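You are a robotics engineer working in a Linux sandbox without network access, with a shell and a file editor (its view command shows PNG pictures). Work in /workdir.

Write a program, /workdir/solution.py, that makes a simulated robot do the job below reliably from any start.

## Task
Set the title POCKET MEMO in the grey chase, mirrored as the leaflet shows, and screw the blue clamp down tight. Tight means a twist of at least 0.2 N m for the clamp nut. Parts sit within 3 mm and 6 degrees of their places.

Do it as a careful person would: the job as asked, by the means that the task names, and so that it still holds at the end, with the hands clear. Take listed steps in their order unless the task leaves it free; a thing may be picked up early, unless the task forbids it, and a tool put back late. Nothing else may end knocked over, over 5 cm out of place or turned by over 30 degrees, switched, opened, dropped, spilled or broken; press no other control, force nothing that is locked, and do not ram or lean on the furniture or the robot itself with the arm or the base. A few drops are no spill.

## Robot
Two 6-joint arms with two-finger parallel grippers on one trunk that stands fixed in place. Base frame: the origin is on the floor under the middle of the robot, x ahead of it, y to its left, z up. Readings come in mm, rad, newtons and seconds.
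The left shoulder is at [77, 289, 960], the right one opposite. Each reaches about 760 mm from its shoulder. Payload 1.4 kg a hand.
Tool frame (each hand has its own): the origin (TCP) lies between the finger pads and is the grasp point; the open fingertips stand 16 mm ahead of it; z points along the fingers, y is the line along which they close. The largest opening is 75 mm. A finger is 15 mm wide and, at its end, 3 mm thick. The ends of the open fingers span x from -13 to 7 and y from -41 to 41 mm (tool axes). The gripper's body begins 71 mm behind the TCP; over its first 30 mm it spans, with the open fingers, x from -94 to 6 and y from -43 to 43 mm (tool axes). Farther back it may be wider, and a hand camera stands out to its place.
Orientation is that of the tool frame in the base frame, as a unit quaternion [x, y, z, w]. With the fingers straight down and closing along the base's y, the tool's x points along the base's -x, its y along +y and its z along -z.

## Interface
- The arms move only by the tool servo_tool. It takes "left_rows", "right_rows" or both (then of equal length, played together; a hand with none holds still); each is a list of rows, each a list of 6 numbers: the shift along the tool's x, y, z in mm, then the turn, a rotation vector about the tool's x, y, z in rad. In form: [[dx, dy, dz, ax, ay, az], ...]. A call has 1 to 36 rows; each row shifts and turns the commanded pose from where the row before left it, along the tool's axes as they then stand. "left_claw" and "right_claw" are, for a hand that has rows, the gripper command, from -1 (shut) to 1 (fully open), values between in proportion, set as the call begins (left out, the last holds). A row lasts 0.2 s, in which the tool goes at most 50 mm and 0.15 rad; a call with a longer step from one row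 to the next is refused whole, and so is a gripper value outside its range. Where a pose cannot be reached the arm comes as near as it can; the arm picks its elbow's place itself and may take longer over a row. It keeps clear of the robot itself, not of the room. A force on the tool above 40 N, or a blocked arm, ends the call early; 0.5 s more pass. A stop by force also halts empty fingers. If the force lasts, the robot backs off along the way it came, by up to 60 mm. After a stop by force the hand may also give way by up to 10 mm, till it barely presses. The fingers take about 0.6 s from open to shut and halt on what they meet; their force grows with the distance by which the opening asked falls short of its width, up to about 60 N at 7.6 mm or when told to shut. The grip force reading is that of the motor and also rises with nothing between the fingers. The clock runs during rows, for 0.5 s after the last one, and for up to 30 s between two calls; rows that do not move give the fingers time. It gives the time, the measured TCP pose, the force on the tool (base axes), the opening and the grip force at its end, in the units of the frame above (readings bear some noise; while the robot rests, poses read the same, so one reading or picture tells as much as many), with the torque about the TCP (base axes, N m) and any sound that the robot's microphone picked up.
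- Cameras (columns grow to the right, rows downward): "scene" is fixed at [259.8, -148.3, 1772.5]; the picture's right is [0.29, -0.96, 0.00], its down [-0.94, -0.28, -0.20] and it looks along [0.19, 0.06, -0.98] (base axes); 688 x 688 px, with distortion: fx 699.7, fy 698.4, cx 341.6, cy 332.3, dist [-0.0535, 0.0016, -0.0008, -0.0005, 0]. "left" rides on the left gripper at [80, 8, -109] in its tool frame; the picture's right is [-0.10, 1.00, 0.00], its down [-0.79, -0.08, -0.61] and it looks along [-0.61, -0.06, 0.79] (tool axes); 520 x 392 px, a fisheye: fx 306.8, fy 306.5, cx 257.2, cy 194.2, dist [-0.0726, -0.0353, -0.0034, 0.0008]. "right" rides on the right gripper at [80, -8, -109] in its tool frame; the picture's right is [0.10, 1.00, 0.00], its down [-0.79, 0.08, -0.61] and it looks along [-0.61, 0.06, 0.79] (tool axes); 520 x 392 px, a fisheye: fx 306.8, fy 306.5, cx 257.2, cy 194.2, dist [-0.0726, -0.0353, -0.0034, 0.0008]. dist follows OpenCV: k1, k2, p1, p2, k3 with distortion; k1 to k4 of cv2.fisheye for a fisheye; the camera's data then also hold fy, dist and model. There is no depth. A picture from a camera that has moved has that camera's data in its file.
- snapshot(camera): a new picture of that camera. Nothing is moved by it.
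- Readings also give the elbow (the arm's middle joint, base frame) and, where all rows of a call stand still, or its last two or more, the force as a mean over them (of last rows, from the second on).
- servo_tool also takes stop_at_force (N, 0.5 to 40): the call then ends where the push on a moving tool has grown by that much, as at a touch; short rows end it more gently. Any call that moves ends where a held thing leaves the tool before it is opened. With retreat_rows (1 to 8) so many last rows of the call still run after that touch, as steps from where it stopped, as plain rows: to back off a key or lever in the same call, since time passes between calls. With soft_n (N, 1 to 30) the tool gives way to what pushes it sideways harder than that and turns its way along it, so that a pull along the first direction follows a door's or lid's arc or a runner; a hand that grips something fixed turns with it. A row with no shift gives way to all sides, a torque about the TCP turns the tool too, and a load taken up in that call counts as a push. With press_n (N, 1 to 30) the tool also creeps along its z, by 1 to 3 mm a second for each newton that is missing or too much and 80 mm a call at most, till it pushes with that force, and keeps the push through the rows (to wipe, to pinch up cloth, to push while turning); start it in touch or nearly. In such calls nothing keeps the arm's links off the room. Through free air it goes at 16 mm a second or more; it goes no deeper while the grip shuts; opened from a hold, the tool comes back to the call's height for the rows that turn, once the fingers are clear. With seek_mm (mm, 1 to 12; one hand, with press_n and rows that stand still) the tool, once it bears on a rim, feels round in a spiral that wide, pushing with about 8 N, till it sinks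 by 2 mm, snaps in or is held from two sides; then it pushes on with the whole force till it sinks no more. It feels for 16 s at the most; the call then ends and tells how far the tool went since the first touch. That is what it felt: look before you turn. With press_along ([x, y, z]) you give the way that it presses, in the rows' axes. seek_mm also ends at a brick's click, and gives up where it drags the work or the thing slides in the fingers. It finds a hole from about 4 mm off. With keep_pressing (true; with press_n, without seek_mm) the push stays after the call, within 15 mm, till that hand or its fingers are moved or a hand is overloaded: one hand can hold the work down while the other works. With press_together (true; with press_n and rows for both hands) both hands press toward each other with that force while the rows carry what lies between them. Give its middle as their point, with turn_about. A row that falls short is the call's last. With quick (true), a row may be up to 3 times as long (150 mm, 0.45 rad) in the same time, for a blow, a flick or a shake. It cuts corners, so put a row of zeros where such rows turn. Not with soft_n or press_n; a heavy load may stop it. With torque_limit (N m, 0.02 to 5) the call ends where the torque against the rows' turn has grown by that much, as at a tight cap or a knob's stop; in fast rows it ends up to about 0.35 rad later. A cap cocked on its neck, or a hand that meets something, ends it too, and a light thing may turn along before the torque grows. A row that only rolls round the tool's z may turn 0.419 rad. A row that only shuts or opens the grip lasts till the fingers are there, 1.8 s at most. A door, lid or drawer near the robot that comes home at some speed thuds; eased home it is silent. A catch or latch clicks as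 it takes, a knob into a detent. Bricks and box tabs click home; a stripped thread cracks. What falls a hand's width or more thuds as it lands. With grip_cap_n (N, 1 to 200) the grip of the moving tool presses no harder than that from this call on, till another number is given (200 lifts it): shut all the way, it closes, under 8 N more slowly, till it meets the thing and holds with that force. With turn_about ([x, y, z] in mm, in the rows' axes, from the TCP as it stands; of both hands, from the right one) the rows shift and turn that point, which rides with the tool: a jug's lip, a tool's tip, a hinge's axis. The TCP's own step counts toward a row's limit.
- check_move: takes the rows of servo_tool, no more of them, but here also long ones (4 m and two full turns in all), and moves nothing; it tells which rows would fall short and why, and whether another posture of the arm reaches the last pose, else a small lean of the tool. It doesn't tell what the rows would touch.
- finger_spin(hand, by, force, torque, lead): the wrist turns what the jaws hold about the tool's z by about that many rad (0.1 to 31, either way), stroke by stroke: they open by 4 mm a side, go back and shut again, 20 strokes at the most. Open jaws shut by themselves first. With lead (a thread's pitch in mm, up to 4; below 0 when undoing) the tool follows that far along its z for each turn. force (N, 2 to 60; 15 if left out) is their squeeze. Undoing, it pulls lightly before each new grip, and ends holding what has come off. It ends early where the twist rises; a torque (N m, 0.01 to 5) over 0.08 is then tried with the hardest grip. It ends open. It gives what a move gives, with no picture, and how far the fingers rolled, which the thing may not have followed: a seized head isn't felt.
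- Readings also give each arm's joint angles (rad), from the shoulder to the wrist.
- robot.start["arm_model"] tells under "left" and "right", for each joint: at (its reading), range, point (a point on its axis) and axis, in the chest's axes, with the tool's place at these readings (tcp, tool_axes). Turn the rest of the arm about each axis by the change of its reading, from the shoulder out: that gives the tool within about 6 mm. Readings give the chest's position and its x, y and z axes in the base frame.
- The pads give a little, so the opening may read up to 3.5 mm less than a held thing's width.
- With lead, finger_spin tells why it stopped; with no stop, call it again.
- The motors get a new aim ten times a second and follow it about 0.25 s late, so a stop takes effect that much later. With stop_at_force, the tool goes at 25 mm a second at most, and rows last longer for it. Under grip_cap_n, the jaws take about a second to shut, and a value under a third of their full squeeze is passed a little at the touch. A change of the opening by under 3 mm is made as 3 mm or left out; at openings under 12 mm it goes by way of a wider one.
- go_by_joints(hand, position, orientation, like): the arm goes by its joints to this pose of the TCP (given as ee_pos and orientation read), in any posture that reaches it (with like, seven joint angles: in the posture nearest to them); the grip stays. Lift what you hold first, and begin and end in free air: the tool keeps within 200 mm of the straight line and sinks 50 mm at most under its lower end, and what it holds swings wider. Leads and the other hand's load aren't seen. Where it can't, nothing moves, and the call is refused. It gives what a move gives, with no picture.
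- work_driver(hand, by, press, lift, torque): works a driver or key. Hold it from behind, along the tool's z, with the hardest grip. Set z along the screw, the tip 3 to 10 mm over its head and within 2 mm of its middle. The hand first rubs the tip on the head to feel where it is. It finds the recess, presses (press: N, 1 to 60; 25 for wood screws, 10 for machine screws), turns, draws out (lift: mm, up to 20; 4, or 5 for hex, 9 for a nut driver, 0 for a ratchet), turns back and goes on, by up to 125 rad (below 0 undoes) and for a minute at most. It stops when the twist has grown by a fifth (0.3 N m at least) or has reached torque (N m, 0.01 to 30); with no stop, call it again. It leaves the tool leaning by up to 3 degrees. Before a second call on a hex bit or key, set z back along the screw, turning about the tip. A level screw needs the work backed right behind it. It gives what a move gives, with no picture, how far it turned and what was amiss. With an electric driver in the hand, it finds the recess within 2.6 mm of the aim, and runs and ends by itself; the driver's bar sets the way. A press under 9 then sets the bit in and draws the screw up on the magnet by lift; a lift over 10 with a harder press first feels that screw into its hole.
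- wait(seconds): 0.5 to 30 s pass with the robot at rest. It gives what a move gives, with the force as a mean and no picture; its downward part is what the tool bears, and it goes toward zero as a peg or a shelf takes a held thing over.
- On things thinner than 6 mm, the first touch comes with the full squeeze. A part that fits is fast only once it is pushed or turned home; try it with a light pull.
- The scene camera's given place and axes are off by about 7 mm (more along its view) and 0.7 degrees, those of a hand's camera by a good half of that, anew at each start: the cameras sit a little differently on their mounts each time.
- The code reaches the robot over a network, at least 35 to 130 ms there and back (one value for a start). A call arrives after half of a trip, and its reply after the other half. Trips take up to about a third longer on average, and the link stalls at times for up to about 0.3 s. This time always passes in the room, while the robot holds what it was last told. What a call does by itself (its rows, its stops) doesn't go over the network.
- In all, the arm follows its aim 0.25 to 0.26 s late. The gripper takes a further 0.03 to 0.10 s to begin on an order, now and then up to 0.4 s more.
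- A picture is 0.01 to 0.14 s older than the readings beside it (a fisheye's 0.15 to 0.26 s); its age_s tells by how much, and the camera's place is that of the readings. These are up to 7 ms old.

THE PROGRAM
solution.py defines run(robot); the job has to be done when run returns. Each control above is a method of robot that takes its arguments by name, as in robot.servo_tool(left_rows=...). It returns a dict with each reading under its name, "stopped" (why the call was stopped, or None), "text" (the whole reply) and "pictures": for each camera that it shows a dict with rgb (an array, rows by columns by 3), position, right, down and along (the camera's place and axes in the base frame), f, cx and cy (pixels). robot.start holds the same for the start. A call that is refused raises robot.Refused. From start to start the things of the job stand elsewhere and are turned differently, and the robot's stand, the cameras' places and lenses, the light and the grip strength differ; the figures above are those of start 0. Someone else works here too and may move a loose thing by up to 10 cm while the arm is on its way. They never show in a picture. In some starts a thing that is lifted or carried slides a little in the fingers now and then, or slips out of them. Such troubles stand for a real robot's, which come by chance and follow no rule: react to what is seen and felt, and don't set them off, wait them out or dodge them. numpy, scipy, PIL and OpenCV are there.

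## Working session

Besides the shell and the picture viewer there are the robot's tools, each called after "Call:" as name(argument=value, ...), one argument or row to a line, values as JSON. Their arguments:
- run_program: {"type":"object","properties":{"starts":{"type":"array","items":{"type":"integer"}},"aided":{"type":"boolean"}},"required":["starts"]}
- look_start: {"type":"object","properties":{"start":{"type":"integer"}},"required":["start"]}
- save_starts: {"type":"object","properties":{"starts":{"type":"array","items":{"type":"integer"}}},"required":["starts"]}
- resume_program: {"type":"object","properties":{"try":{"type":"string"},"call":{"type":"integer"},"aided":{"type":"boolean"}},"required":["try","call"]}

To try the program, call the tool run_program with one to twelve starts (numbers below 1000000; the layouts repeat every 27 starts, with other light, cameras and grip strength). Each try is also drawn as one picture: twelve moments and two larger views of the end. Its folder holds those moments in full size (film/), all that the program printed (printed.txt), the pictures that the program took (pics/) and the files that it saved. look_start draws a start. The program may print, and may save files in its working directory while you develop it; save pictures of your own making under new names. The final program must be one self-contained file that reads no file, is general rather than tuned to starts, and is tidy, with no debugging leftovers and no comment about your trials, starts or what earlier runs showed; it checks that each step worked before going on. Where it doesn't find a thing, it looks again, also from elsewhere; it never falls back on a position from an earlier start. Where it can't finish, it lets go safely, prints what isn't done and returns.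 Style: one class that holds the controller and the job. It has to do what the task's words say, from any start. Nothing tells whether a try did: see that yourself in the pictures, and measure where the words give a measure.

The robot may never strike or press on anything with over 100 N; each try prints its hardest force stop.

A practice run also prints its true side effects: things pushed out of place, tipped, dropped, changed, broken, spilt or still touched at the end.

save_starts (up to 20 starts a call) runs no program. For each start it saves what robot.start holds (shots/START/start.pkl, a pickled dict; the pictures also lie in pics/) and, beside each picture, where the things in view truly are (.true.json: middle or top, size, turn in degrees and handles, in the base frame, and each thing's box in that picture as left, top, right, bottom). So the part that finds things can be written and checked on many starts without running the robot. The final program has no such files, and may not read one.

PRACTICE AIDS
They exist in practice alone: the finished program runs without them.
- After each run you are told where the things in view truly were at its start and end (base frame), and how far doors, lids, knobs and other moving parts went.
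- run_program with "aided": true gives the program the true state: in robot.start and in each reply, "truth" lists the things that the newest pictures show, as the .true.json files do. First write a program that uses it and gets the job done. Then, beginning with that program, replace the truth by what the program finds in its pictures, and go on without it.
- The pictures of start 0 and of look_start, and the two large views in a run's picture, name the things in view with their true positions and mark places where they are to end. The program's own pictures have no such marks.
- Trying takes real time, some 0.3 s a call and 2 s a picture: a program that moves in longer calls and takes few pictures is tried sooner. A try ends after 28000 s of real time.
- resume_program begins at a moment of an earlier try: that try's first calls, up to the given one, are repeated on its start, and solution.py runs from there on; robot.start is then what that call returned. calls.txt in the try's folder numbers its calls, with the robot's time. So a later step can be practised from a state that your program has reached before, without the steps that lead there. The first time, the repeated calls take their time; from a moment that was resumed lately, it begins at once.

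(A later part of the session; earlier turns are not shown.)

```bash
cd /workdir/dev; cat p2.py p3.py
```

```text
# ---------------------------------------------------------------- calibration

def toned(rgb):
    return cv2.GaussianBlur(np.float32((rgb / 130) ** 1.3 * 100), (0, 0), .5)


def fit_mount(views, mount):
    """The camera's true pose on the hand, from the outline of the open fingers."""
    view = Record(**vars(views[0]))
    view.tone = toned(np.percentile([other.rgb for other in views], 70, axis=0))
    view.free, view.field, view.pose = np.ones_like(view.free), None, mount
    shifts = grid(span(11, .7), span(11, .7), span(10, 2)).reshape(-1, 3) @ mount[:3, :3].T
    support, _ = sweep([view], 'fingers', np.eye(4), [0], shifts)
    fit = refine([view], 'fingers', frame(p=shifts[support.argmax()]), loose(4, 4, .4, .4))
    return inv(fit.pose) @ mount if fit.score > .55 else None


def aim(view):
    """Sets the camera's pose from the arm's model, with its change by the arm's errors and slack."""
    arm, count = view.arm, len(ERRORS)
    trials = np.r_[arm.errors, view.slack] + 1e-4 * np.eye(count + 7, count + 6, -1)
    poses = true_tool(arm.hand, view.q + trials[:, count:], trials[:, :count]) @ arm.mount
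    view.pose, view.change = poses[0], between(poses[0], poses[1:]).T / 1e-4


def adjust(views, marks, blurs):
    """Fits the arms' errors, the views' slack and the things' poses to the marks, in ever sharper rounds."""
    arms, things = ({id(item): item for item in items}.values()
                    for items in ([view.arm for view in views], [mark.thing for mark in marks]))
    for thing in things:
        thing.step = between(thing.guess, thing.pose)
    unknowns = ([(arm.errors, arm.learnt, arm.doubt) for arm in arms] + [(view.slack, 0 * SLACK, SLACK) for view in views]
                + [(thing.step, 0 * thing.step, np.diag(thing.spread)) for thing in things])
    ends = np.cumsum([len(values) for values, _, _ in unknowns])
    cells = {id(values): np.arange(end - len(values), end) for (values, _, _), end in zip(unknowns, ends)}
    for blur in blurs:
        now, expected, doubt = map(np.concatenate, zip(*unknowns))
        matrix, vector = np.diag(doubt ** -2), (expected - now) / doubt ** 2
        for mark in marks:
            view, thing = mark.view, mark.thing
            gap, change = misfit(mark, thing.pose)
            swing = np.cross(view.change[3:].T, thing.pose[:3, 3] - view.pose[:3, 3]).T
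            change = change @ np.hstack([-view.change - np.vstack([swing, 0 * swing]), np.eye(6)])
            weights = mark.weights * min(.7, 50 / mark.weights.sum())
            weighted = change.T * weights / (blur ** 2 + np.average(gap ** 2, weights=weights))
            index = np.concatenate([cells[id(values)] for values in (view.arm.errors, view.slack, thing.step)])
            matrix[np.ix_(index, index)] += weighted @ change
            vector[index] += weighted @ gap
        step = np.linalg.solve(matrix, vector)
        for values, _, _ in unknowns:
            values += step[cells[id(values)]]
        for view in views:
            aim(view)
        for thing in things:
            thing.pose = nudged(thing.guess, thing.step)


def sighted(sighting, height):
    """Where a glyph that was seen would be at this height."""
    eye, pose = sighting.view.pose[:3, 3], sighting.view.pose @ sighting.local
    return frame(about(Z, heading(pose[:3, 0])), eye + (pose[:3, 3] - eye) * (height - eye[2]) / (pose[2, 3] - eye[2]))


def gather(sightings, reach):
    """Joins the sightings of each glyph to a standing letter with its marks."""
    things, top = [], TABLE + BOARD / 2 + TYPE_HEIGHT
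    for sighting in sorted(sightings, key=lambda sighting: -sighting.score):
        pose = shifted(sighted(sighting, top), -TYPE_HEIGHT / 2 * Z)
        round_glyph = sighting.kind == 'O'
        alike = [thing for thing in things if thing.kind == sighting.kind and apart(thing.pose, pose) < reach
                 and (round_glyph or abs(between(thing.pose, pose)[5]) < .35)]
        thing = min(alike, key=lambda thing: apart(thing.pose, pose), default=None)
        if thing is None:
            thing = Record(kind=sighting.kind, pose=pose, guess=pose, spread=loose(40, 5, .01, 10), marks=[], score=0)
            things.append(thing)
        if all(mark.view is not sighting.view for mark in thing.marks):
            points = np.array([X, -X, Y, -Y] * 2) * (0 if round_glyph else 4)
            thing.score += sighting.score - .68
            thing.marks.append(Record(view=sighting.view, thing=thing, points=points + Z * TYPE_HEIGHT / 2,
                                      pixels=project(sighting.view, points, sighting.view.pose @ sighting.local),
                                      normals=np.repeat(np.eye(2), 4, 0), weights=np.ones(8)))
    return sorted(things, key=lambda thing: -thing.score)


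def apart(A, B):
    return norm(A[..., :2, 3] - B[..., :2, 3], axis=-1)


def corners(box):
    return grid(*zip(*box)).reshape(-1, 3)


def extent(kind, pose):
    """The heights of a part's lowest and highest point."""
    if kind == 'nut':
        return pose[2, 3] + np.array([-1, 1]) * (NUT_RADIUS * norm(pose[:2, 2]) + NUT_HEIGHT / 2 * abs(pose[2, 2]))
    return np.sort(carry(pose, corners(SHAPES[kind].bounds))[:, 2])[[0, -1]]


def rested(kind, pose, levels):
    """The pose with the part's lowest point on the nearest of these levels."""
    return shifted(pose, Z * min(np.subtract(levels, extent(kind, pose)[0]), key=abs))


def around(things, pose, reach=110):
    return [thing for thing in things if 3 < norm(thing.pose[:3, 3] - pose[:3, 3]) < reach]


def edge_marks(views, things):
    """The things' edges in each view that shows them well."""
    marks, shifts = [], grid(span(3, 1), span(3, 1), [0]).reshape(-1, 3)
    for thing in things:
        others = around(things, thing.pose)
        for view in views:
            if norm(thing.pose[:3, 3] - view.pose[:3, 3]) > 330:
                continue
            support, count = sweep([view], thing.kind, thing.pose, [0], shifts, others)
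            if count.max() > .3 * len(SHAPES[thing.kind].points):
                fit = refine([view], thing.kind, shifted(thing.pose, shifts[support.argmax()]), loose(2, 1.5, .7, 2), others)
                marks += [Record(thing=thing, **vars(mark)) for mark in fit.marks if fit.score > .45]
    return marks


def calibrate(views):
    """Learns the arms' errors from the letters that stand about, and returns those letters."""
    for reach, kinds in ((45, 'PCKEMRF'), (20, GLYPHS), (9, GLYPHS)):
        sightings = [one for view in views for one in read_letters(view, TABLE + BOARD / 2 + TYPE_HEIGHT)]
        letters = [thing for thing in gather([one for one in sightings if one.kind in kinds], reach)
                   if thing.score > (.5 if thing.kind == 'T' else .2) and len(thing.marks) > 1]
        adjust(views, [mark for thing in letters for mark in thing.marks], np.geomspace(reach / 2, 1, 6))
    marks = edge_marks(views, letters)
    adjust(views, marks, (1, 1))
    heights, offsets = np.array([thing.pose[2, 3] - TYPE_HEIGHT / 2 for thing in letters]), span(5, .25)
    misses = abs(abs(heights - offsets[:, None] - TABLE - BOARD / 2) - BOARD / 2)
    offset = offsets[(np.minimum(misses, 2).sum(1) + (offsets / 3) ** 2).argmin()]
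    for thing in letters:
        thing.guess = rested(thing.kind, shifted(thing.pose, -offset * Z), (TABLE, TABLE + BOARD))
        thing.spread = loose(10, .3 if abs(thing.guess[2, 3] + offset - thing.pose[2, 3]) < 2 else 5, .01, 10)
    adjust(views, marks, (1, 1))
    adjust(views, edge_marks(views, letters), (1, 1))
    return letters


# ---------------------------------------------------------------- mapping the table

WOOD, GREY, BLUE = np.array([[.39, -.14], [.17, .18], [-.13, .57]])    # hues as against the table's
PALE = np.array([.34, .94])    # away from both table and wood: brass lies below zero, steel above
LEAFLET_RISE = 2.5


def hue(rgb):
    """Red and blue against green, whatever the brightness."""
    logs = np.log(np.float32(rgb) + 10)
    return logs[..., ::2] - logs[..., 1:2]


def table_hue(views):
    hues = []
    for view in views:
        picture, detail = (image[::6, ::6] for image in from_above(view, TABLE))
        hues.append(hue(picture)[(detail > .7) & (picture[..., 1] < 245)])
    hues = np.concatenate(hues)
    return np.median(hues[hues[:, 0] <= np.median(hues[:, 0])], 0)


def overview(views):
    """The table from above: its hues, how much yellower or bluer than table and boards it is, and what was seen."""
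    sums, weights = np.zeros((2,) + CELLS + (2,)), np.full((2,) + CELLS + (1,), 1e-9)
    for view in views:
        for i, (height, power) in enumerate(((4, 6), (12, 2))):
            picture, detail = from_above(view, TABLE + height)
            weight = detail[..., None] ** power * np.where(picture[..., 1:2] < 250, 1, .05)
            sums[i] += (hue(picture) - view.arm.green) * weight
            weights[i] += weight
    hues, raised = np.float32(sums / weights)
    return cv2.GaussianBlur(hues, (0, 0), 1), np.float32(raised @ PALE), weights[0, ..., 0] > .2 ** 6


def disc(radius):
    return cv2.getStructuringElement(cv2.MORPH_ELLIPSE, (2 * radius + 1,) * 2)


def footprint(pose, box, margin=0):
    """Mask of the map's cells under a box."""
    points = carry(pose, corners(np.add(box, [[-margin], [margin]])))[:, :2] - CORNER
    return cv2.fillConvexPoly(np.zeros(CELLS, np.uint8), cv2.convexHull(np.int32(points[:, ::-1] * 16)), 1, shift=4) > 0


def covered(things, margin):
    return np.any([footprint(thing.pose, SHAPES[thing.kind].bounds, margin) for thing in things], 0)


def rectangles(mask, size, count, period=pi):
    """Where rectangles of this size best fill the mask and stand free of it."""
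    small = cv2.resize(np.float32(mask), None, fx=.5, fy=.5, interpolation=cv2.INTER_AREA)
    yaws, scores = np.arange(0, period, radians(2)), []
    for yaw in yaws:
        beyond = (abs(grid(span(130, 2), span(130, 2)) @ about(Z, yaw)[:2, :2]) - np.divide(size, 2)).max(-1)
        inner, ring = np.clip(.5 - beyond / 2, 0, 1), np.clip(np.minimum(beyond, 10 - beyond) / 2 + .5, 0, 1)
        scores.append(cv2.filter2D(small, -1, np.float32(inner / inner.sum() - ring / ring.sum())))
    best, yaw = np.max(scores, 0), yaws[np.argmax(scores, 0)]
    return [frame(about(Z, yaw[tuple(cell)]), [*(CORNER + 2 * cell + .5), TABLE]) for cell in peaks(best, 61, .5, count)]


def chart(hues, seen, boards, parts):
    """What stays on the table: the level that things stand on, the height to clear, and where it is bare."""
    level, height, known = BOARD * covered(boards, -1), np.zeros(CELLS), covered(boards, 4) | covered(parts, 10)
    for board in boards:
        for box in BOARDS:
            height[footprint(board.pose, box)] = box[1, 2]
    green = (norm(hues, axis=2) < .17) & seen
    table = np.zeros(CELLS, np.uint8)
    cv2.fillConvexPoly(table, cv2.convexHull(cv2.findNonZero(cv2.morphologyEx(np.uint8(green), cv2.MORPH_OPEN, disc(20)))), 1)
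    foreign = cv2.morphologyEx(np.uint8(~green & ~known & seen), cv2.MORPH_OPEN, np.ones((25, 25))) & table
    for contour in cv2.findContours(cv2.dilate(foreign, disc(6)), cv2.RETR_EXTERNAL, cv2.CHAIN_APPROX_SIMPLE)[0]:
        foreign |= cv2.erode(cv2.fillConvexPoly(0 * foreign, cv2.convexHull(contour), 1), disc(6)) & ~known
    depth = cv2.distanceTransform(foreign, cv2.DIST_L2, 5)
    height = np.maximum(height, foreign * np.clip(depth * 2, 19, 50))
    count, labels, boxes, _ = cv2.connectedComponentsWithStats(foreign)
    for label in range(1, count):
        if boxes[label, cv2.CC_STAT_TOP] > CELLS[0] * .7 and boxes[label, cv2.CC_STAT_WIDTH] > 250:
            behind = np.maximum.accumulate(labels == label, 0)
            height[behind] = np.cumsum(behind, 0)[behind] * LEAFLET_RISE
    bare = cv2.morphologyEx(np.uint8(green | known), cv2.MORPH_CLOSE, disc(22)) & table & (height == 0)
    return Record(level=level, height=height, bare=bare > 0, open=cv2.dilate(table & ~foreign, disc(4)) > 0)


def lookup(image, points):
    """A map's values under points, the last row standing for all that lies beyond."""
    cells = np.clip(np.rint(points[..., :2] - CORNER), 0, np.subtract(CELLS, 1)).astype(int)
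    return image[cells[..., 0], cells[..., 1]]


# ---------------------------------------------------------------- finding the parts

RESTS = rot(pi / 2 * np.array([0 * X, X, Y]))    # a block upright, on its front, on its side
STOCK = dict(P=1, O=2, C=1, K=1, E=2, T=1, M=2, R=1, F=1, spacer=2, nut=1)
ROLLS = about(Z, pi / 2 * np.arange(4))


def in_sight(views, point, count):
    """The nearest views that show the point and what is round it."""
    near = point + 9 * np.vstack([np.eye(3), -np.eye(3)])
    showing = [view for view in views if clear(view, project(view, near)).all()]
    return sorted(showing, key=lambda view: norm(view.pose[:3, 3] - point))[:count]


def search(views, kind, pose, reach, turn, others=(), heights=(0,)):
    """Finds a part that stands within reach of this pose and is turned by up to turn."""
    model = SHAPES[kind]
    size = norm(model.high[:2])
    turns = span(turn, min(radians(10), 2.4 / size))
    shifts = grid(span(reach, 1.2), span(reach, 1.2), heights).reshape(-1, 3)
    support, count = sweep(views, kind, pose, turns, shifts, others, 1 + len(model.points) // 200)
    turn, shift = np.unravel_index((support / np.sqrt(count + 20)).argmax(), support.shape)
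    return refine(views, kind, nudged(pose, np.r_[shifts[shift], 0, 0, turns[turn]]), loose(2, 1, .7, 4), others)


def search_ground(views, kind, R, place, ground, reach, turn, others=()):
    """The same for a part that rests in this attitude on the table or on a board."""
    levels = np.unique(lookup(ground.level, place + grid(span(10, 10), span(10, 10))))
    pose = frame(R, [*place, TABLE + abs(R[2]) @ SHAPES[kind].high])
    return search(in_sight(views, pose[:3, 3] + Z * levels[0], 5), kind, pose, reach, turn, others, levels)


def read_face(views, pose):
    """Scores for each letter and quarter turn on the top end of a block at this pose."""
    scores, total = np.zeros((len(GLYPHS), 4)), .3
    offsets = grid(span(1.4, .7), span(1.4, .7), [TYPE_HEIGHT / 2]).reshape(-1, 1, 3)
    for view in views:
        eye = carry(inv(pose), view.pose[:3, 3])
        detail = view.focal[0] * (eye[2] - TYPE_HEIGHT / 2) / (eye @ eye)
        pixels = project(view, BANK.points + offsets, pose)
        if detail > .35 and clear(view, pixels).mean() > .9:
            match, _ = glyph_match(np.float32(sample(view.rgb, pixels)[..., 0]))
            scores += detail ** 2 * ndimage.maximum_filter1d(match.max(0), 3, mode='wrap')[:, ::len(BANK.yaws) // 4]
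            total += detail ** 2
    return scores / total


def name_block(views, fit, others=()):
    """Tells a block's letter from its ends and fits it again as that letter."""
    ends = fit.pose @ frame(about(X, np.array([0, pi])))
    scores = np.array([read_face(views, end) for end in ends])
    end, letter, roll = np.unravel_index(scores.argmax(), scores.shape)
    if scores.max() < .5:
        return fit
    letter = list(GLYPHS)[letter]
    fits = [refine(views, letter, ends[end] @ frame(ROLLS[roll]), loose(2, 2, .7, 4), others)
            for roll in ((0, 1) if letter == 'O' else (roll,))]
    return max(fits, key=lambda fit: fit.score)


def find_boards(views, hues):
    places = rectangles(norm(hues - WOOD, axis=2) < norm(hues, axis=2) * .8, (158, 158), 2, pi / 2)
    return [max((search(in_sight(views, place[:3, 3], 7), 'board', place @ frame(R), 4, radians(3)) for R in ROLLS[:2]),
                key=lambda fit: fit.score) for place in places]


def find_chase(views, hues):
    fits = [search(in_sight(views, place[:3, 3], 4), 'chase', place @ frame(R, RAIL * Z), 5, radians(3))
            for place in rectangles(norm(hues - GREY, axis=2) < .12, CHASE[0, 1, :2] * 2, 2) for R in ROLLS[::2]]
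    return max(fits, key=lambda fit: fit.score, default=None)


def find_clamp(views, hues, ground):
    blue = cv2.GaussianBlur(np.float32(norm(hues - BLUE, axis=2) < .25), (0, 0), 25)
    fits = [search_ground(views, 'clamp', np.eye(3), CORNER + cell, ground, 16, pi) for cell in peaks(blue, 81, .15, 3)]
    return max(fits, key=lambda fit: fit.score, default=None)


def paleness(fit):
    """How pale the part's top looks in each view of a fit."""
    R, half = fit.pose[:3, :3], SHAPES[fit.kind].high
    upward = np.round(R[2]) * half
    points = upward + grid(*[(-.6, 0, .6)] * 3).reshape(-1, 3) * (half - abs(upward))
    hues = [hue(sample(mark.view.rgb, project(mark.view, points, fit.pose))) - mark.view.arm.green for mark in fit.marks]
    return np.reshape(hues, (-1, 2)) @ PALE


def specks(image):
    """What stands out of an image and is short in every direction."""
    image = cv2.GaussianBlur(image, (0, 0), 2)
    ends = np.rint(about(Z, np.arange(12) * pi / 12)[:, :2, 0] * 27).astype(int)
    lines = [cv2.line(np.zeros((55, 55), np.uint8), 27 - end, 27 + end, 1) for end in ends]
    return cv2.GaussianBlur(image - np.max([cv2.morphologyEx(image, cv2.MORPH_OPEN, line) for line in lines], 0), (0, 0), 3)


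def find_pieces(views, odd, ground, known):
    """The blocks, spacers and the nut, wherever the colour tells of one, the likeliest first."""
    brass, steel = (specks(sign * odd) * (ground.open & ~covered(known, 4)) for sign in (-1, 1))
    found = []
    for cell in peaks(brass, 13, .04, 22):
        fits = [search_ground(views, 'block', R, CORNER + cell, ground, 8, pi / 2, known) for R in RESTS]
        fits = [name_block(in_sight(views, fit.pose[:3, 3], 5), fit, known) for fit in fits]
        for fit in fits + [search_ground(views, 'nut', np.eye(3), CORNER + cell, ground, 10, 0, known)]:
            fit.score += .2 * (fit.kind in GLYPHS) + min(lookup(brass, fit.pose[:3, 3]), .2)
            found.append(fit)
    for cell in peaks(steel, 13, .02, 10):
        for fit in (search_ground(views, 'spacer', R, CORNER + cell, ground, 11, pi / 2, known) for R in RESTS):
            if fit.marks:
                fit.score += .6 * np.mean(abs(paleness(fit) - .16) < .1) - .4 + 2 * min(lookup(steel, fit.pose[:3, 3]), .08)
                found.append(fit)
    return sorted(found, key=lambda fit: -fit.score)


def take_stock(fits, there):
    """The likeliest fits that agree with the parts that the job has, beside those that are there."""
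    things = list(there)
    for fit in sorted(fits, key=lambda fit: max(abs(fit.pose[1, 3]) - 450, 0) / 250 - fit.score):
        kinds = [thing.kind for thing in things] + [fit.kind]
        type_count = sum(kind in GLYPHS or kind == 'block' for kind in kinds)
        if (fit.score > (.4 if fit.kind == 'nut' else .52) and kinds.count(fit.kind) <= STOCK.get(fit.kind, 12)
                and type_count <= 12 and all(apart(fit.pose, thing.pose) > 13 for thing in things[len(there):])):
            things.append(part(fit))
    return things


def part(fit):
    return Record(kind=fit.kind, pose=fit.pose, seat=None, nick=0, known=False)
```

```bash
cd /workdir/dev; cat p4.py; cat tail.py x1.py build.sh
```

```text
# ---------------------------------------------------------------- planning grips

MARGINS = (1, 3, 6, 10)                 # sideways room that a hand may be left
PITCHES = radians([-39, 45])            # beyond these the hand's body or camera meets the table
HOVER = 38.                             # how far above its goal a hand stops to look
HANDLES = dict(clamp=CLAMP[0], chase=np.array([[-3.4, -6.35, 0], [19.4, 6.35, RAIL]]))


def handle(kind):
    """The box by which a part is gripped."""
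    return HANDLES.get(kind, SHAPES[kind].bounds)


def twins(thing):
    """The turns that leave a part as it is."""
    flips = rot(pi * np.array([0 * Z, Z, X, Y]))
    if thing.kind == 'nut':
        return frame((about(Z, radians(np.arange(0, 360, 15)))[:, None] @ flips[::2]).reshape(-1, 3, 3))
    return frame(flips[:4 if thing.kind == 'spacer' else 2 if thing.kind == 'O' and abs(thing.nick) < 1 else 1])


def levelled(pose):
    """The pose laid on its nearest face."""
    R = pose[..., :3, :3]
    axis = abs(R[..., 2:, :]).argmax(-1)[..., None]
    up = np.take_along_axis(R * np.sign(R[..., 2:, :]), axis, -1)[..., 0]
    turn = np.cross(up, Z)
    return nudged(pose, np.concatenate([0 * turn, turn / np.sinc(np.arccos(np.minimum(up[..., 2:], 1)) / pi)], -1))


def relief(ground, things):
    """The heights to clear, widened by each of the margins."""
    height = np.float32(ground.height)
    for thing in things:
        for box in SHAPES[thing.kind].boxes if thing.kind in HANDLES else [handle(thing.kind)]:
            np.maximum(height, carry(thing.pose, corners(box))[:, 2].max() - TABLE, out=height, where=footprint(thing.pose, box))
    return np.stack([cv2.dilate(height, disc(margin)) for margin in MARGINS], -1) + TABLE


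def hand_points(opening, width):
    """Points on the hand's outside, and on the way that its fingers close."""
    points = []
    for z in (16, 11, 5, -3, -13, -22, -31, -41, -51, -61, -70):
        (flat, thick, _), (flare, _, _) = ([np.interp(-z, -side[:, 2], column) for column in side.T]
                                           for side in (FINGER[::2], FINGER[1::2]))
        across = [width / 2, opening / 2, opening / 2 + thick]
        points.append(grid(np.linspace(flare, flat, int((flat - flare) / 8) + 2), np.r_[across, np.negative(across)], [z]))
    points += [grid(np.arange(-96, 10, 8), span(48, 8), [-69]), grid([-97], span(48, 8), [-85, -101, -130]),
               grid([64, 80, 97], span(24, 8), [-92, -109, -126])]
    return np.vstack([part.reshape(-1, 3) for part in points])


def room(heights, poses, points):
    """For each pose of these points, how many of the margins they keep."""
    points = carry(poses, points)
    return (points[..., 2:] > lookup(heights, points) + 1).all(-2).sum(-1)


def reach(arm, poses):
    """The leeway that the arm has at the poses and above them."""
    return np.minimum(leeway(solve(arm, poses)), leeway(solve(arm, shifted(poses, HOVER * Z))))


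def unease(leeways, rooms):
    """The cost of working near the joints' limits or near other things."""
    return np.where(leeways > .03, .1 / np.maximum(leeways, .03), np.inf) + np.array([np.inf, 3, 1, .3, 0])[rooms]


def grip_pose(kind, pose, yaw, pitch, depth, ahead=0.):
    """The tool's pose that has the fingertips this deep below the top of the part's handle."""
    box, R = handle(kind), tool_axes(yaw, pitch)
    place = carry(pose, box.mean(0) + 2.5 * Z * (abs(pose[2, 2]) < .7)) - R[..., 2] * 11 - (R[..., 0].T * ahead).T
    place[..., 2] = extent(kind, pose)[1] - depth - (R[..., 2, :] @ (FINGER[:2] * (1, 0, 1)).T).min(-1)
    return frame(R, place)


def setting_grip(kind):
    """The tool's pose on a part for setting it: upright, above the rails, the fingers just behind its leading face."""
    width, _, height = np.ptp(handle(kind), axis=0)
    if kind == 'nut':
        return grip_pose(kind, np.eye(4), pi, 0, height - 3)
    return grip_pose(kind, np.eye(4), pi, 0, height - RAIL - .7, max(8.5 - width / 2, 1))


def setting_grips(arm, thing, poses, heights):
    """For each upright pose of a part, its best grip for setting and the cost of that."""
    width = np.ptp(handle(thing.kind)[:, 1])
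    poses = poses[:, None] @ twins(thing)
    tools = levelled(poses) @ setting_grip(thing.kind)
    leeways = np.where(poses[..., 2, 2] > .985, reach(arm, tools), 0)
    rooms = np.zeros(leeways.shape, int)
    rooms[leeways > .03] = room(heights, tools[leeways > .03], hand_points(width + 16, width))
    costs = unease(leeways, rooms)
    best = np.arange(len(poses)), costs.argmin(1)
    return tools[best], costs[best]


def grips(arm, thing, heights):
    """The best way for the arm to take the part from each side, with the pitch that would then right it."""
    found, box, upright = [], handle(thing.kind), twins(thing)
    sides = [(pose, 1) for pose in thing.pose @ upright if pose[2, 2] > 0] if thing.kind == 'nut' else [
        (max(thing.pose @ upright, key=lambda pose: pose[2, 2]), axis) for axis in range(3)]
    for pose, axis in sides:
        if abs(pose[2, axis]) > (.1 if thing.kind == 'nut' else .3) or (thing.kind == 'chase' and axis != 1):
            continue
        width, height = np.ptp(box[:, axis]), abs(pose[2, :3]) @ np.ptp(box, axis=0)
        for closing in [pose[:3, axis]] if thing.kind == 'nut' else [pose[:3, axis], -pose[:3, axis]]:
            yaw = heading(np.cross(closing, Z))
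            twists = [0] if thing.kind in ('nut', 'chase') else [0, -12, 12, -24, 24]
            twist, pitch, depth, ahead = grid(radians(twists), np.linspace(*PITCHES, 15),
                                              np.linspace(min(height - 2.5, 13), 6.5, 3), [0, -3, 3]).reshape(-1, 4).T
            tools = grip_pose(thing.kind, pose, yaw + twist, pitch, depth, ahead)
            leeways, costs, openings = reach(arm, tools), np.full(len(tools), np.inf), np.zeros(len(tools))
            near = np.flatnonzero(leeways > .03)
            for extra in (13,) if thing.kind == 'chase' else (22, 15, 9):
                cost = unease(leeways[near], room(heights, tools[near], hand_points(width + extra, width))) + (22 - extra) / 8
                openings[near[cost < costs[near]]] = width + extra
                costs[near] = np.minimum(costs[near], cost)
            costs += pitch ** 2 + 20 * twist ** 2 + 15 / depth + abs(ahead) / 3
            ends = [pose, pose @ upright[2]] if thing.kind == 'spacer' and pose[2, 2] < .7 else [pose]
            rightings = [-np.arctan2(closing @ np.cross(end[:3, 2], Z), end[2, 2]) for end in ends if axis != 2]
            rightings = [turn for one in rightings for turn in ((pi / 2, -pi / 2) if abs(one) > 2.4 else (one,))]
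            for righting in rightings + [0] * int(pose[2, 2] < .7):
                left = abs(np.clip(pitch + righting, *PITCHES) - pitch - righting)
                total = costs + np.where(left < radians(13), 30 * left ** 2, np.inf)
                best = total.argmin()
                if np.isfinite(total[best]):
                    square = grip_pose(thing.kind, pose, yaw, pitch[best], depth[best], ahead[best])
                    found.append(Record(arm=arm, tool=tools[best], opening=openings[best], width=width, cost=total[best],
                                        carried=inv(square) @ thing.pose, pitch=np.clip(pitch[best] + righting, *PITCHES)))
    return sorted(found, key=lambda grip: grip.cost)


def free_spots(kind, ground, heights, keep_out, near, count):
    """Roomy places on the bare table, the nearest first."""
    free = ground.bare & ~keep_out & (heights[..., 0] <= TABLE)
    gap = cv2.distanceTransform(np.uint8(np.pad(free[1:], ((1, 0), (0, 0)))), cv2.DIST_L2, 5)
    spots = grid(np.arange(220, 640, 25), span(450, 25), [TABLE]).reshape(-1, 3)
    spots = spots[lookup(gap, spots) > norm(SHAPES[kind].high) + 14]
    costs = norm(spots[:, :2] - near, axis=1) / 100 + 60 / lookup(gap, spots)
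    return spots[np.argsort(costs)[:count]], np.sort(costs)[:count]


def set_down(grip, thing, spots, heights, setter):
    """The best place to put a part that is held so: ready for the setter's grip, or else as near to that as may be."""
    places, place_costs = (np.repeat(values, 15, 0) for values in spots)
    yaws = heading(places - SHOULDER[grip.arm.hand]) + np.tile(np.linspace(-2.1, 2.1, 15), len(spots[0]))
    tools = frame(tool_axes(yaws, grip.pitch))
    poses = tools @ grip.carried
    shifts = places - poses[:, :3, 3]
    shifts[:, 2] = TABLE - extent(thing.kind, poses[0])[0]
    tools, poses = shifted(tools, shifts), levelled(shifted(poses, shifts))
    leeways = reach(grip.arm, tools)
    near = np.flatnonzero(leeways > .06)
    if not len(near):
        return None
    tools, poses = tools[near], poses[near]
    rooms = room(heights, tools, hand_points(grip.width + 12, grip.width))
    costs = place_costs[near] + unease(leeways[near], rooms) + 15 * ((poses[0] @ twins(thing))[:, 2, 2].max() < .7)
    costs += np.minimum(2 * setting_grips(setter, thing, poses, heights)[1], 9)
    best = costs.argmin()
    return Record(tool=tools[best], pose=poses[best], cost=costs[best]) if np.isfinite(costs[best]) else None


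# ---------------------------------------------------------------- planning the chase's place

def seats():
    """The parts with their poses in the chase, in the leaflet's order."""
    for y, row in ((SLOT, 'POCKET'), (-SLOT, ['spacer', *'MEMO', 'spacer'])):
        for kind, end in zip(row, WALL - np.cumsum([WIDTH[kind] for kind in row])):
            yield kind, frame(p=(end + WIDTH[kind] / 2, y, SHAPES[kind].high[2]))
    yield 'clamp', frame(p=(STUD[0] - HOLE[0], 0, SHAPES['clamp'].high[2]))
    yield 'nut', frame(p=STUD + Z * NUT_HEIGHT / 2)


def awkwardness(arm, poses):
    """How ill the arm works at a chase that lies so; it does best with the end wall facing its shoulder."""
    out = poses[..., :3, 3] - SHOULDER[arm.hand]
    askew = wrapped(heading(-poses[..., :3, 0]) - heading(out))
    return (askew / .35) ** 2 + (np.maximum(abs(norm(out[..., :2], axis=-1) - 345) - 25, 0) / 20) ** 2


def sites(arms, ground, pieces):
    """Places for the chase on the bare table, each with its cost and the pieces that stand in the way."""
    body = grid(span(95, 9.5), span(48, 9.6), [0]).reshape(-1, 3)
    for arm in arms:
        for swing, out, askew in grid(radians(np.arange(-25, 66, 5)), np.arange(310, 391, 20), span(1.5, .25)).reshape(-1, 3):
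            swing *= -SIDE[arm.hand]
            place = SHOULDER[arm.hand] + about(Z, swing) @ (out, 0, 0)
            pose = frame(about(Z, swing + askew + pi), [*place[:2], TABLE + RAIL])
            if lookup(ground.bare, carry(pose, body)).all():
                blockers = [piece for piece in pieces if (abs(carry(inv(pose), piece.pose[:3, 3])[:2])
                                                          < CHASE[0, 1, :2] + norm(SHAPES[piece.kind].high[:2]) + 14).all()]
                yield Record(pose=pose, blockers=blockers, cost=awkwardness(arm, pose) + 1.5 * len(blockers))


def haul(grip, chase, site, heights):
    """The tool's poses that carry the chase to the site clear of all, and how high that is; None if none do."""
    step = between(chase.pose, site.pose)
    body = grid(span(90, 9), span(43, 8.6), [0]).reshape(-1, 3)
    for turn in (step[5], step[5] - np.sign(step[5]) * 2 * pi):
        poses = nudged(levelled(chase.pose), np.linspace(0, 1, 25)[:, None] * np.r_[step[:2], 0, 0, 0, turn])
        lift = lookup(heights[..., -1], carry(poses, body)).max() - TABLE + 20
        tools = poses @ inv(levelled(chase.pose)) @ grip.tool
        if min(leeway(solve(grip.arm, shifted(tools, lift * Z))).min(), reach(grip.arm, tools[-1])) > .05:
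            return Record(tools=tools, lift=lift, cost=lift / 20 + norm(step[:2]) / 150 + abs(turn) / 3)
    return None


# ---- development logging
import pickle, time, traceback, functools
np.set_printoptions(precision=1, suppress=True, linewidth=200)
LOG, OUT, ST = [], open('dev.txt', 'w'), Record(t=0, n=0, pic=0, depth=0, truth=None, t0=time.time(), me=None)
def say(*a): print('%5.0f p%03d ' % (ST.t, ST.pic) + ' ' * ST.depth + ' '.join(map(str, a)), file=OUT, flush=True)
def pp(T): return '(%.1f %.1f %.1f y%.1f t%.1f)' % (*T[:3, 3], np.degrees(heading(T[:3, 0])), np.degrees(np.arccos(np.clip(abs(T[2, 2]), 0, 1))))
def dd(d): return '[%.1f %.1f %.1f|%.1f %.1f %.1f]' % (*d[:3], *np.degrees(d[3:]))
def true_of(pose):
    c = [t for t in ST.truth or [] if 'centre' in t and norm(np.array(t['centre'][:2]) - pose[:2, 3]) < 12 and 'board' not in t['name']]
    return ' T:%s %s y%d t%d' % (c[0]['name'][:8], (np.array(c[0]['centre']) - pose[:3, 3]).round(1), c[0]['yaw'], c[0]['tilt']) if c else ''
def slim(x):
    if isinstance(x, Record): return Record(**{k: slim(v) for k, v in vars(x).items() if k not in ('marks', 'rgb', 'tone', 'field', 'free', 'change')})
    if isinstance(x, list): return [slim(v) for v in x]
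    return x.copy() if isinstance(x, np.ndarray) else x
class Spy:
    def __init__(s, r): s.r = r; s.start = r.start; s.Refused = r.Refused
    def __getattr__(s, name):
        def f(**k):
            r = getattr(s.r, name)(**k); ST.n += 1; ST.t = r.get('clock', ST.t); ST.last = r if 'clock' in r else ST.last
            if name == 'snapshot': ST.pic += 1; ST.truth = r.get('truth')
            if r.get('stopped'): say('STOP', name, r['stopped'])
            if name not in ('servo_tool', 'snapshot', 'wait', 'go_by_joints') or 'press_n' in k or r.get('stopped'):
                say(name, {a: b for a, b in k.items() if 'rows' not in a}, '|'.join(l for l in r['text'].split('\n') if not l.startswith(('left_', 'right_', 'chest', 'left j', 'right j', 'clock', 'truth'))))
            return r
        return f
def wrap(name, before=None, after=None):
    g = getattr(Typesetter, name, None)
    if g is None: return
    def f(s, *a, **k):
        if before: say(name, before(s, *a, **k))
        ST.depth += 1
        try: r = g(s, *a, **k)
        finally: ST.depth -= 1
        if after: say(name, after(s, r, *a, **k))
        return r
    setattr(Typesetter, name, f)
def snapped(s, v, arm): LOG.append(('view', ST.pic, slim(v), slim(s.things), ST.truth)); return v
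_snap = Typesetter.snap
Typesetter.snap = lambda s, arm: snapped(s, _snap(s, arm), arm)
_search = search
def search(*a, **k): ST.fit = _search(*a, **k); return ST.fit
_require = require
def require(c, t):
    if not c: say('TROUBLE', t, 'lastfit %.2f/%d' % (ST.fit.score, ST.fit.count) if hasattr(ST, 'fit') else ''); LOG.append(('trouble', ST.pic, t))
    _require(c, t)
def found(s, r, views):
    LOG.append(('survey', ST.pic, slim(views), slim(s.things), Record(**{k: np.float16(v) if v.dtype == float else v for k, v in vars(s.ground).items()}), slim(s.arms)))
    return ' '.join('%s%s' % (t.kind, pp(t.pose).split(' t')[0] + ('L)' if abs(t.pose[2, 2]) < .9 else ')')) for t in s.things if t.seat is None) + ' call %d' % ST.n
wrap('find_all', after=found)
wrap('track', after=lambda s, r, v, t, *a, **k: LOG.append(('fit', ST.pic, slim(r))) or '%s %.2f/%d %s%s' % (t.kind, r.score, r.count, pp(r.pose), true_of(r.pose)))
wrap('check_grip', after=lambda s, r, v: LOG.append(('fit', ST.pic, slim(r))) or '%.2f/%d w%.1f at %s pitch %.1f%s' % (r.score, r.count, v.arm.opening, v.arm.carried[:3, 3], np.degrees(np.arctan2(v.arm.carried[0, 2], -v.arm.carried[2, 2])), true_of(r.pose)))
wrap('glide', after=lambda s, r, arm, goal, *a, **k: 'miss %s%s' % (dd(between(s.tool(arm), goal)), ' load %.1f' % arm.load if arm.load else ''))
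wrap('trim', before=lambda s, arm, p, sh, t: '%s %.1f' % (sh[:2], np.degrees(t)))
wrap('take', before=lambda s, g, t: '%s %s %s tool %s open %d cost %.1f call %d' % (t.kind, g.arm.hand, pp(t.pose), pp(g.tool), g.opening, getattr(g, 'cost', 0), ST.n))
wrap('put', before=lambda s, arm, tool: pp(tool))
wrap('carry_chase', before=lambda s, g, w: 'lift %d to %s' % (w.lift, pp(w.tools[-1])))
wrap('set_block', before=lambda s, k, seat: '%s ======== call %d' % (k, ST.n))
wrap('confirm', after=lambda s, r, arm, t, seat: '%s OFF %s' % (t.kind, dd(between(seat, t.seat))))
wrap('identify', after=lambda s, r, t: t.kind)
wrap('sink', after=lambda s, r, arm, d, *a, **k: 'by %.1f short %.1f' % (d, r))
def run(robot):
    me = ST.me = Typesetter(Spy(robot))
    try: DEV(me)
    except Exception: say(traceback.format_exc()); print(traceback.format_exc()[-600:])
    finally:
        say('END real %.0f s cpu %.0f calls %d' % (time.time() - ST.t0, time.process_time(), ST.n), [(a.leads * 1e3).round() for a in me.arms])
        pickle.dump(LOG, open('log.pkl', 'wb'))
def DEV(me): me.work()
_seats = seats
def seats(): return list(_seats())[:3]
_rec = Typesetter.recover
def rec(s):
    ST.rec = getattr(ST, 'rec', 0) + 1
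    if ST.rec > 2: raise SystemError('enough')
    _rec(s)
Typesetter.recover = rec
#!/bin/bash
# build.sh [extra.py] : development build; build.sh final : the clean program
cd /workdir/dev
if [ "$1" = final ]; then cat p0.py p1.py p2.py p3.py p4.py p5.py > ../solution.py; else cat p0.py p1.py p2.py p3.py p4.py p5.py tail.py $1 > ../solution.py; fi
python3 -m py_compile ../solution.py && wc -l ../solution.py
```

```bash
cd /workdir/dev; sed -n 1,300p p5.py
```

```text
# ---------------------------------------------------------------- the controller and the job

CHASE_WEIGHT = 13.5    # N
OUTER_LOOKS = ((-8, 570, 860, 25, 0), (-8, 520, 860, 15, 0), (-8, 450, 860, 5, 0), (-8, 380, 880, -5, 0),
               (-8, 270, 880, -10, 0), (0, 400, 860, 0, -85))    # swing, reach, height, pitch and roll
INNER_LOOKS = ((40, 270, 880, -10, 0), (38, 380, 880, -5, 0), (35, 450, 860, 5, 0), (32, 520, 860, 15, 0),
               (27, 570, 860, 25, 0), (20, 480, 850, 0, 85))
PARK, DRAWN_IN = (-15, 300, 900, 0, 0), (0, 330, 900, 0, 0)


def posture(hand, swing, out, height, pitch, roll):
    """The joints for a tool this far out, with swing and roll counted inward, in degrees."""
    swing, roll = -SIDE[hand] * radians([swing, roll])
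    place = SHOULDER[hand] + about(Z, swing) @ (out, 0, 0)
    return inverse(hand, frame(tool_axes(swing + roll, radians(pitch)), [*place[:2], height]))


def eased(count):
    return (1 - np.cos(pi * np.arange(1, count + 1) / count)) / 2


def paced(hand, waypoints, pace):
    """Joints for each row of a smooth move through the waypoints, at up to pace mm a row."""
    fine = np.vstack([np.linspace(a, b, 20, endpoint=False) for a, b in zip(waypoints, waypoints[1:])] + [waypoints[-1]])
    steps = between(forward(hand, fine[:-1]), forward(hand, fine[1:]))
    rows = np.r_[0, np.cumsum(np.maximum(norm(steps[:, :3], axis=1) / pace, norm(steps[:, 3:], axis=1) / .0031 / pace))]
    speeds = np.minimum.reduce([np.arange(1, int(rows[-1]) + 4), np.arange(int(rows[-1]) + 3, 0, -1), np.full(int(rows[-1]) + 3, 3)])
    return np.stack([np.interp(np.cumsum(speeds) / speeds.sum() * rows[-1], rows, joint) for joint in fine.T], 1)


def require(condition, trouble):
    if not condition:
        raise RuntimeError(trouble)


class Typesetter:
    """Drives the two soft arms by what their cameras see, and does the job with them."""

    def __init__(self, robot):
        self.robot = robot
        self.arms = [Record(hand=hand, errors=0 * ERRORS, learnt=0 * ERRORS, doubt=ERRORS, green=None, q=None,
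                            play=0 * PLAY, leads=np.outer([-1, 1], FRICTION + PLAY), load=0., held=None) for hand in SIDE]
        self.things, self.chase, self.ground, self.setter, self.surveys = [], None, None, None, 0
        self.note(robot.start)
        for arm in self.arms:
            arm.command, arm.parked = arm.q, False
            arm.mount = arm.given = inv(forward(arm.hand, arm.q)) @ self.camera_pose(robot.start['pictures'][arm.hand])

    # ------------------------------------------------------------ moving

    def note(self, reply):
        for arm in self.arms:
            R = Rotation.from_quat(reply[arm.hand + '_orientation']).as_matrix()
            q = inverse(arm.hand, frame(R, reply[arm.hand + '_ee_pos']))
            if arm.q is not None:
                arm.play = np.clip(arm.play + q - arm.q, -PLAY, PLAY)
            arm.q, arm.opening = q, reply[arm.hand + '_grip_width']

    def call(self, name, **arguments):
        reply = getattr(self.robot, name)(**arguments)
        self.note(reply)
        return reply

    def tool(self, arm):
        return true_tool(arm.hand, arm.q - arm.play, arm.errors)

    def resync(self, arm):
        """Makes the commanded pose known again, by sending the arm to where it is."""
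        q = np.clip(arm.q + self.sag(arm, arm.q) * arm.load, LOWEST, HIGHEST)
        pose = forward(arm.hand, q)
        self.call('go_by_joints', hand=arm.hand, position=pose[:3, 3].tolist(),
                  orientation=Rotation.from_matrix(pose[:3, :3]).as_quat().tolist())
        arm.command = q

    def sag(self, arm, q):
        """How far each newton in the hand pulls the joints off their command."""
        return jacobian(arm.hand, q)[2] / STIFFNESS

    def commands(self, arm, path, loads=None):
        """The commands that draw the joints along the path against their friction and the load."""
        path = np.vstack([arm.q - arm.play, path])
        loads = np.r_[arm.load, np.full(len(path) - 1, arm.load) if loads is None else loads]
        sags = [self.sag(arm, q) * load if load else 0 for q, load in zip(path, loads)]
        lead, commands = arm.command - path[0] - sags[0], []
        for i, q in enumerate(path):
            ahead = path[i:] - path[max(i - 1, 0)]
            way = ahead[(abs(ahead) > 1.2e-3).argmax(0), range(6)]
            lead = np.where(abs(way) > 1.2e-3, np.where(way > 0, arm.leads[1], arm.leads[0]), lead)
            commands.append(q + lead + sags[i])
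        arm.load = loads[-1]
        return np.clip(commands, LOWEST, HIGHEST)

    def play(self, plans, opening=None):
        """Runs the arms' commands together, a row each; a row that is too long is split."""
        count = max(len(commands) for _, commands in plans)
        table = np.stack([np.vstack([arm.command, commands] + [commands[-1]] * (count - len(commands)))
                          for arm, commands in plans], 1)
        while True:
            poses = np.stack([forward(arm.hand, table[:, i]) for i, (arm, _) in enumerate(plans)], 1)
            rows = between(np.eye(4), inv(poses[:-1]) @ poses[1:])
            long = np.flatnonzero(((norm(rows[..., :3], axis=2) > 49) | (norm(rows[..., 3:], axis=2) > .148)).any(1))
            if not len(long):
                break
            table = np.insert(table, long + 1, (table[long] + table[long + 1]) / 2, 0)
        for start in range(0, len(rows), 36):
            orders = {arm.hand + '_rows': rows[start:start + 36, i].tolist() for i, (arm, _) in enumerate(plans)}
            if opening is not None:
                orders.update({arm.hand + '_claw': min(opening / 37.5 - 1, 1) for arm, _ in plans})
            reply = self.call('servo_tool', **orders)
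            for i, (arm, _) in enumerate(plans):
                arm.command = table[min(start + 36, len(rows)), i]
                if reply['stopped']:
                    arm.load *= arm.opening > 3
                    self.resync(arm)
            require(not reply['stopped'], f"a move was stopped: {reply['stopped']}")

    def set_fingers(self, arm, opening):
        self.play([(arm, [arm.command])], opening)

    def glide(self, arm, goal, pace=9., load=None, free=True):
        """Moves the tool in a straight line; a move through free air shows how far the joints trail."""
        start, before = self.tool(arm), arm.q
        step = between(start, goal)
        shares = eased(int(max(norm(step[:3]) / pace, norm(step[3:]) / .07)) + 2)
        path = solve(arm, nudged(start, shares[:, None] * step))
        require(leeway(path).min() > -.02, 'a place is out of reach')
        self.play([(arm, self.commands(arm, np.vstack([path, path[-1]]), None if load is None else np.full(len(path) + 1, load)))])
        if free and not arm.load:
            for joint in np.flatnonzero(abs(path[-1] - path[len(path) // 2]) > 4e-3):
                way = int(path[-1, joint] > path[len(path) // 2, joint])
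                trail = (arm.command - arm.q + arm.play)[joint] * (2 * way - 1)
                if (arm.q - before)[joint] * (2 * way - 1) > 0:
                    arm.leads[way, joint] += .4 * (np.clip(trail, 0, 2.5 * FRICTION[joint]) * (2 * way - 1) - arm.leads[way, joint])

    def lift(self, arm, height, **manner):
        self.glide(arm, shifted(self.tool(arm), height * Z), **manner)

    def weigh(self, arm, load):
        """Takes a load up or lets it down, staying in place."""
        self.play([(arm, self.commands(arm, np.tile(arm.q - arm.play, (6, 1)), np.linspace(arm.load, load, 7)[1:]))])

    def trim(self, arm, point, shift, turn):
        """Moves a point that the hand carries a little across, and turns it, by the wrist alone."""
        change = jacobian(arm.hand, arm.q)[:, 3:]
        across = (change[:3] + np.cross(change[3:].T, point - self.tool(arm)[:3, 3]).T)[:2]
        step = np.r_[0, 0, 0, np.linalg.solve(np.vstack([across, change[5]]), [*shift[:2], turn])]
        self.play([(arm, self.commands(arm, arm.q - arm.play + np.r_[eased(3), 1][:, None] * step))])

    def route(self, arm, goal):
        """Waypoints to the goal's joints, drawn in and up as far as the things between require."""
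        ends = np.array([arm.q - arm.play, goal])
        drawn = np.where([1, 0, 0, 0, 0, 1], ends, posture(arm.hand, *DRAWN_IN))
        if self.ground is None:
            return ends
        heights, points = self.heights(arm.held), hand_points(arm.opening + 10, 0)
        if arm.held:
            points = np.vstack([points, carry(arm.carried, SHAPES[arm.held.kind].points)])
        for share in (0, .2, .4, .7, 1):
            waypoints = np.vstack([ends[0], ends + share * (drawn - ends), ends[1]])
            poses = true_tool(arm.hand, paced(arm.hand, waypoints, 10), arm.errors)
            away = np.minimum(*(norm(between(poses[end], poses) * (1, 1, 1, 90, 90, 90), axis=1) for end in (0, -1)))
            if (room(heights, shifted(poses, -np.minimum(away / 3, 12)[:, None] * Z), points) >= np.clip(away / 8 - 1, 0, 3.5)).all():
                break
        return waypoints

    def swing(self, goals, opening=None):
        """Sends arms to new joints at speed."""
        self.play([(arm, self.commands(arm, paced(arm.hand, self.route(arm, q), 40))) for arm, q in goals], opening)
        for arm, _ in goals:
            arm.parked = False

    def park(self, arms):
        arms = [arm for arm in arms if not arm.parked]
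        if arms:
            self.swing([(arm, posture(arm.hand, *PARK)) for arm in arms])
        for arm in arms:
            arm.parked = True

    def travel(self, arm, goal, opening=None):
        self.park([other for other in self.arms if other is not arm])
        q = solve(arm, goal)
        require(leeway(q) > -.02, 'a place is out of reach')
        self.swing([(arm, q)], opening)

    # ------------------------------------------------------------ seeing

    @staticmethod
    def camera_pose(picture):
        axes = np.array([picture['right'], picture['down'], picture['along']]).T
        return frame(Rotation.from_matrix(axes).as_matrix(), picture['position'])

    def rest(self):
        """Waits until the arms stand still, as a picture is older than the readings."""
        for _ in range(5):
            before = [self.tool(arm) for arm in self.arms]
            self.call('wait', seconds=.5)
            if max(norm(between(pose, self.tool(arm))[:3]) for pose, arm in zip(before, self.arms)) < 1:
                break

    def snap(self, arm):
        picture = self.robot.snapshot(camera=arm.hand)['pictures'][arm.hand]
        view = Record(arm=arm, rgb=picture['rgb'], tone=toned(picture['rgb']), field=None, slack=0 * SLACK,
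                      focal=np.array([picture['f'], picture['fy']]), centre=np.array([picture['cx'], picture['cy']]),
                      dist=picture['dist'], q=inverse(arm.hand, self.camera_pose(picture) @ inv(arm.given)) - arm.play)
        self.develop(view)
        return view

    @staticmethod
    def develop(view):
        aim(view)
        view.tool = view.pose @ inv(view.arm.mount)
        view.free = free_pixels(view, view.tool, view.arm.opening, 3)

    def look(self, arm):
        self.rest()
        return self.snap(arm)

    def heights(self, without=None):
        return relief(self.ground, [thing for thing in self.things if thing is not without])

    def survey(self):
        """Looks over the whole table with both hands, each time from other places, and finds all anew."""
        views, change = [], np.array([5, -22, 0, 0, 8]) * (0, 1, .5, 1.5)[self.surveys % 4]
        self.surveys += 1
        self.park(self.arms if self.ground else [])
        for looks in zip(OUTER_LOOKS + INNER_LOOKS, INNER_LOOKS + OUTER_LOOKS):
            self.swing([(arm, posture(arm.hand, *(look + change))) for arm, look in zip(self.arms, looks)], 75)
            self.rest()
            views += [self.snap(arm) for arm in self.arms]
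        for arm in self.arms:
            own = [view for view in views if view.arm is arm]
            if arm.mount is arm.given:
                mount = fit_mount(own, arm.given)
                require(mount is not None, "the fingers can't be made out")
                arm.mount = mount
            for view in own:
                self.develop(view)
            arm.green = table_hue(own)
        letters = calibrate(views)
        if self.ground is None:
            require(len(letters) > 3, 'too few letters are in sight')
            for arm in self.arms:
                arm.learnt, arm.doubt = arm.errors.copy(), ERRORS / 30
        self.find_all(views)

    def find_all(self, views):
        hues, odd, seen = overview(views)
        boards, chase = find_boards(views, hues), find_chase(views, hues)
        seated = [thing for thing in self.things if thing.seat is not None]
        if self.chase:
            again = search(in_sight(views, self.chase.pose[:3, 3], 4), 'chase', self.chase.pose, 8, radians(4), seated)
            chase = again if again.score > .3 and not (chase and chase.score > again.score + .1) else chase
        require(chase and chase.score > .3, 'the chase is not in sight')
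        self.chase = part(chase)
        self.things = [self.chase] + seated
        self.move_seated()
        self.ground = chart(hues, seen, boards, self.things)
        if not any(thing.kind == 'clamp' for thing in seated):
            clamp = find_clamp(views, hues, self.ground)
            self.things += [part(clamp)] if clamp and clamp.score > .35 else []
            self.ground = chart(hues, seen, boards, self.things)
        self.things = take_stock(find_pieces(views, odd, self.ground, self.things), self.things)

    def move_seated(self):
        for thing in self.things:
            if thing.seat is not None:
                thing.pose = self.chase.pose @ thing.seat

    def track(self, view, thing, reach=7, turn=radians(10)):
        """Finds a part again in a near view, about where it should be."""
        guess, others = thing.pose, around([other for other in self.things if other is not thing], thing.pose)
        if abs(guess[2, :3]).max() > .985:
            levels = (self.chase.pose[2, 3],) if thing.seat is not None else (TABLE, TABLE + BOARD)
            guess = rested(thing.kind, levelled(guess), levels)
        fit = search([view], thing.kind, guess, reach, turn * (thing.kind != 'nut'), others)
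        require(fit.score > (.25 if thing is self.chase else .36) and fit.count > .25 * len(SHAPES[thing.kind].points),
                f'the {thing.kind} is not where it was')
        thing.pose = fit.pose
        if thing is self.chase:
            self.move_seated()
        return fit

    def check_grip(self, view):
        """Sees how the part sits between the fingers."""
        arm, thing, axes = view.arm, view.arm.held, view.tool[:3, :3]
        require(abs(arm.opening - arm.width + 1.5) < 3, f'the {thing.kind} has slipped out of the fingers')
        spread = np.kron(np.eye(2), axes) @ np.diag([1, .4, 1.5, *radians([.5, 2, .5])])
        guess = view.tool @ arm.carried
        shifts = grid(span(4, 1), span(1, 1), span(7, 1)).reshape(-1, 3)
        turns = span(radians(24), radians(4))
        support, count = sweep([view], thing.kind, guess, turns, shifts @ axes.T, axis=axes[:, 1])
        merit = support / (count + 10) - .002 * (shifts ** 2 @ (2, 1, .5)) - .5 * turns[:, None] ** 2
        turn, shift = np.unravel_index(merit.argmax(), merit.shape)
        fit = refine([view], thing.kind, nudged(guess, np.r_[axes @ shifts[shift], turns[turn] * axes[:, 1]]), spread)
        if fit.score > .35:
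            arm.carried = inv(view.tool) @ fit.pose
        thing.pose = view.tool @ arm.carried
        return fit
```

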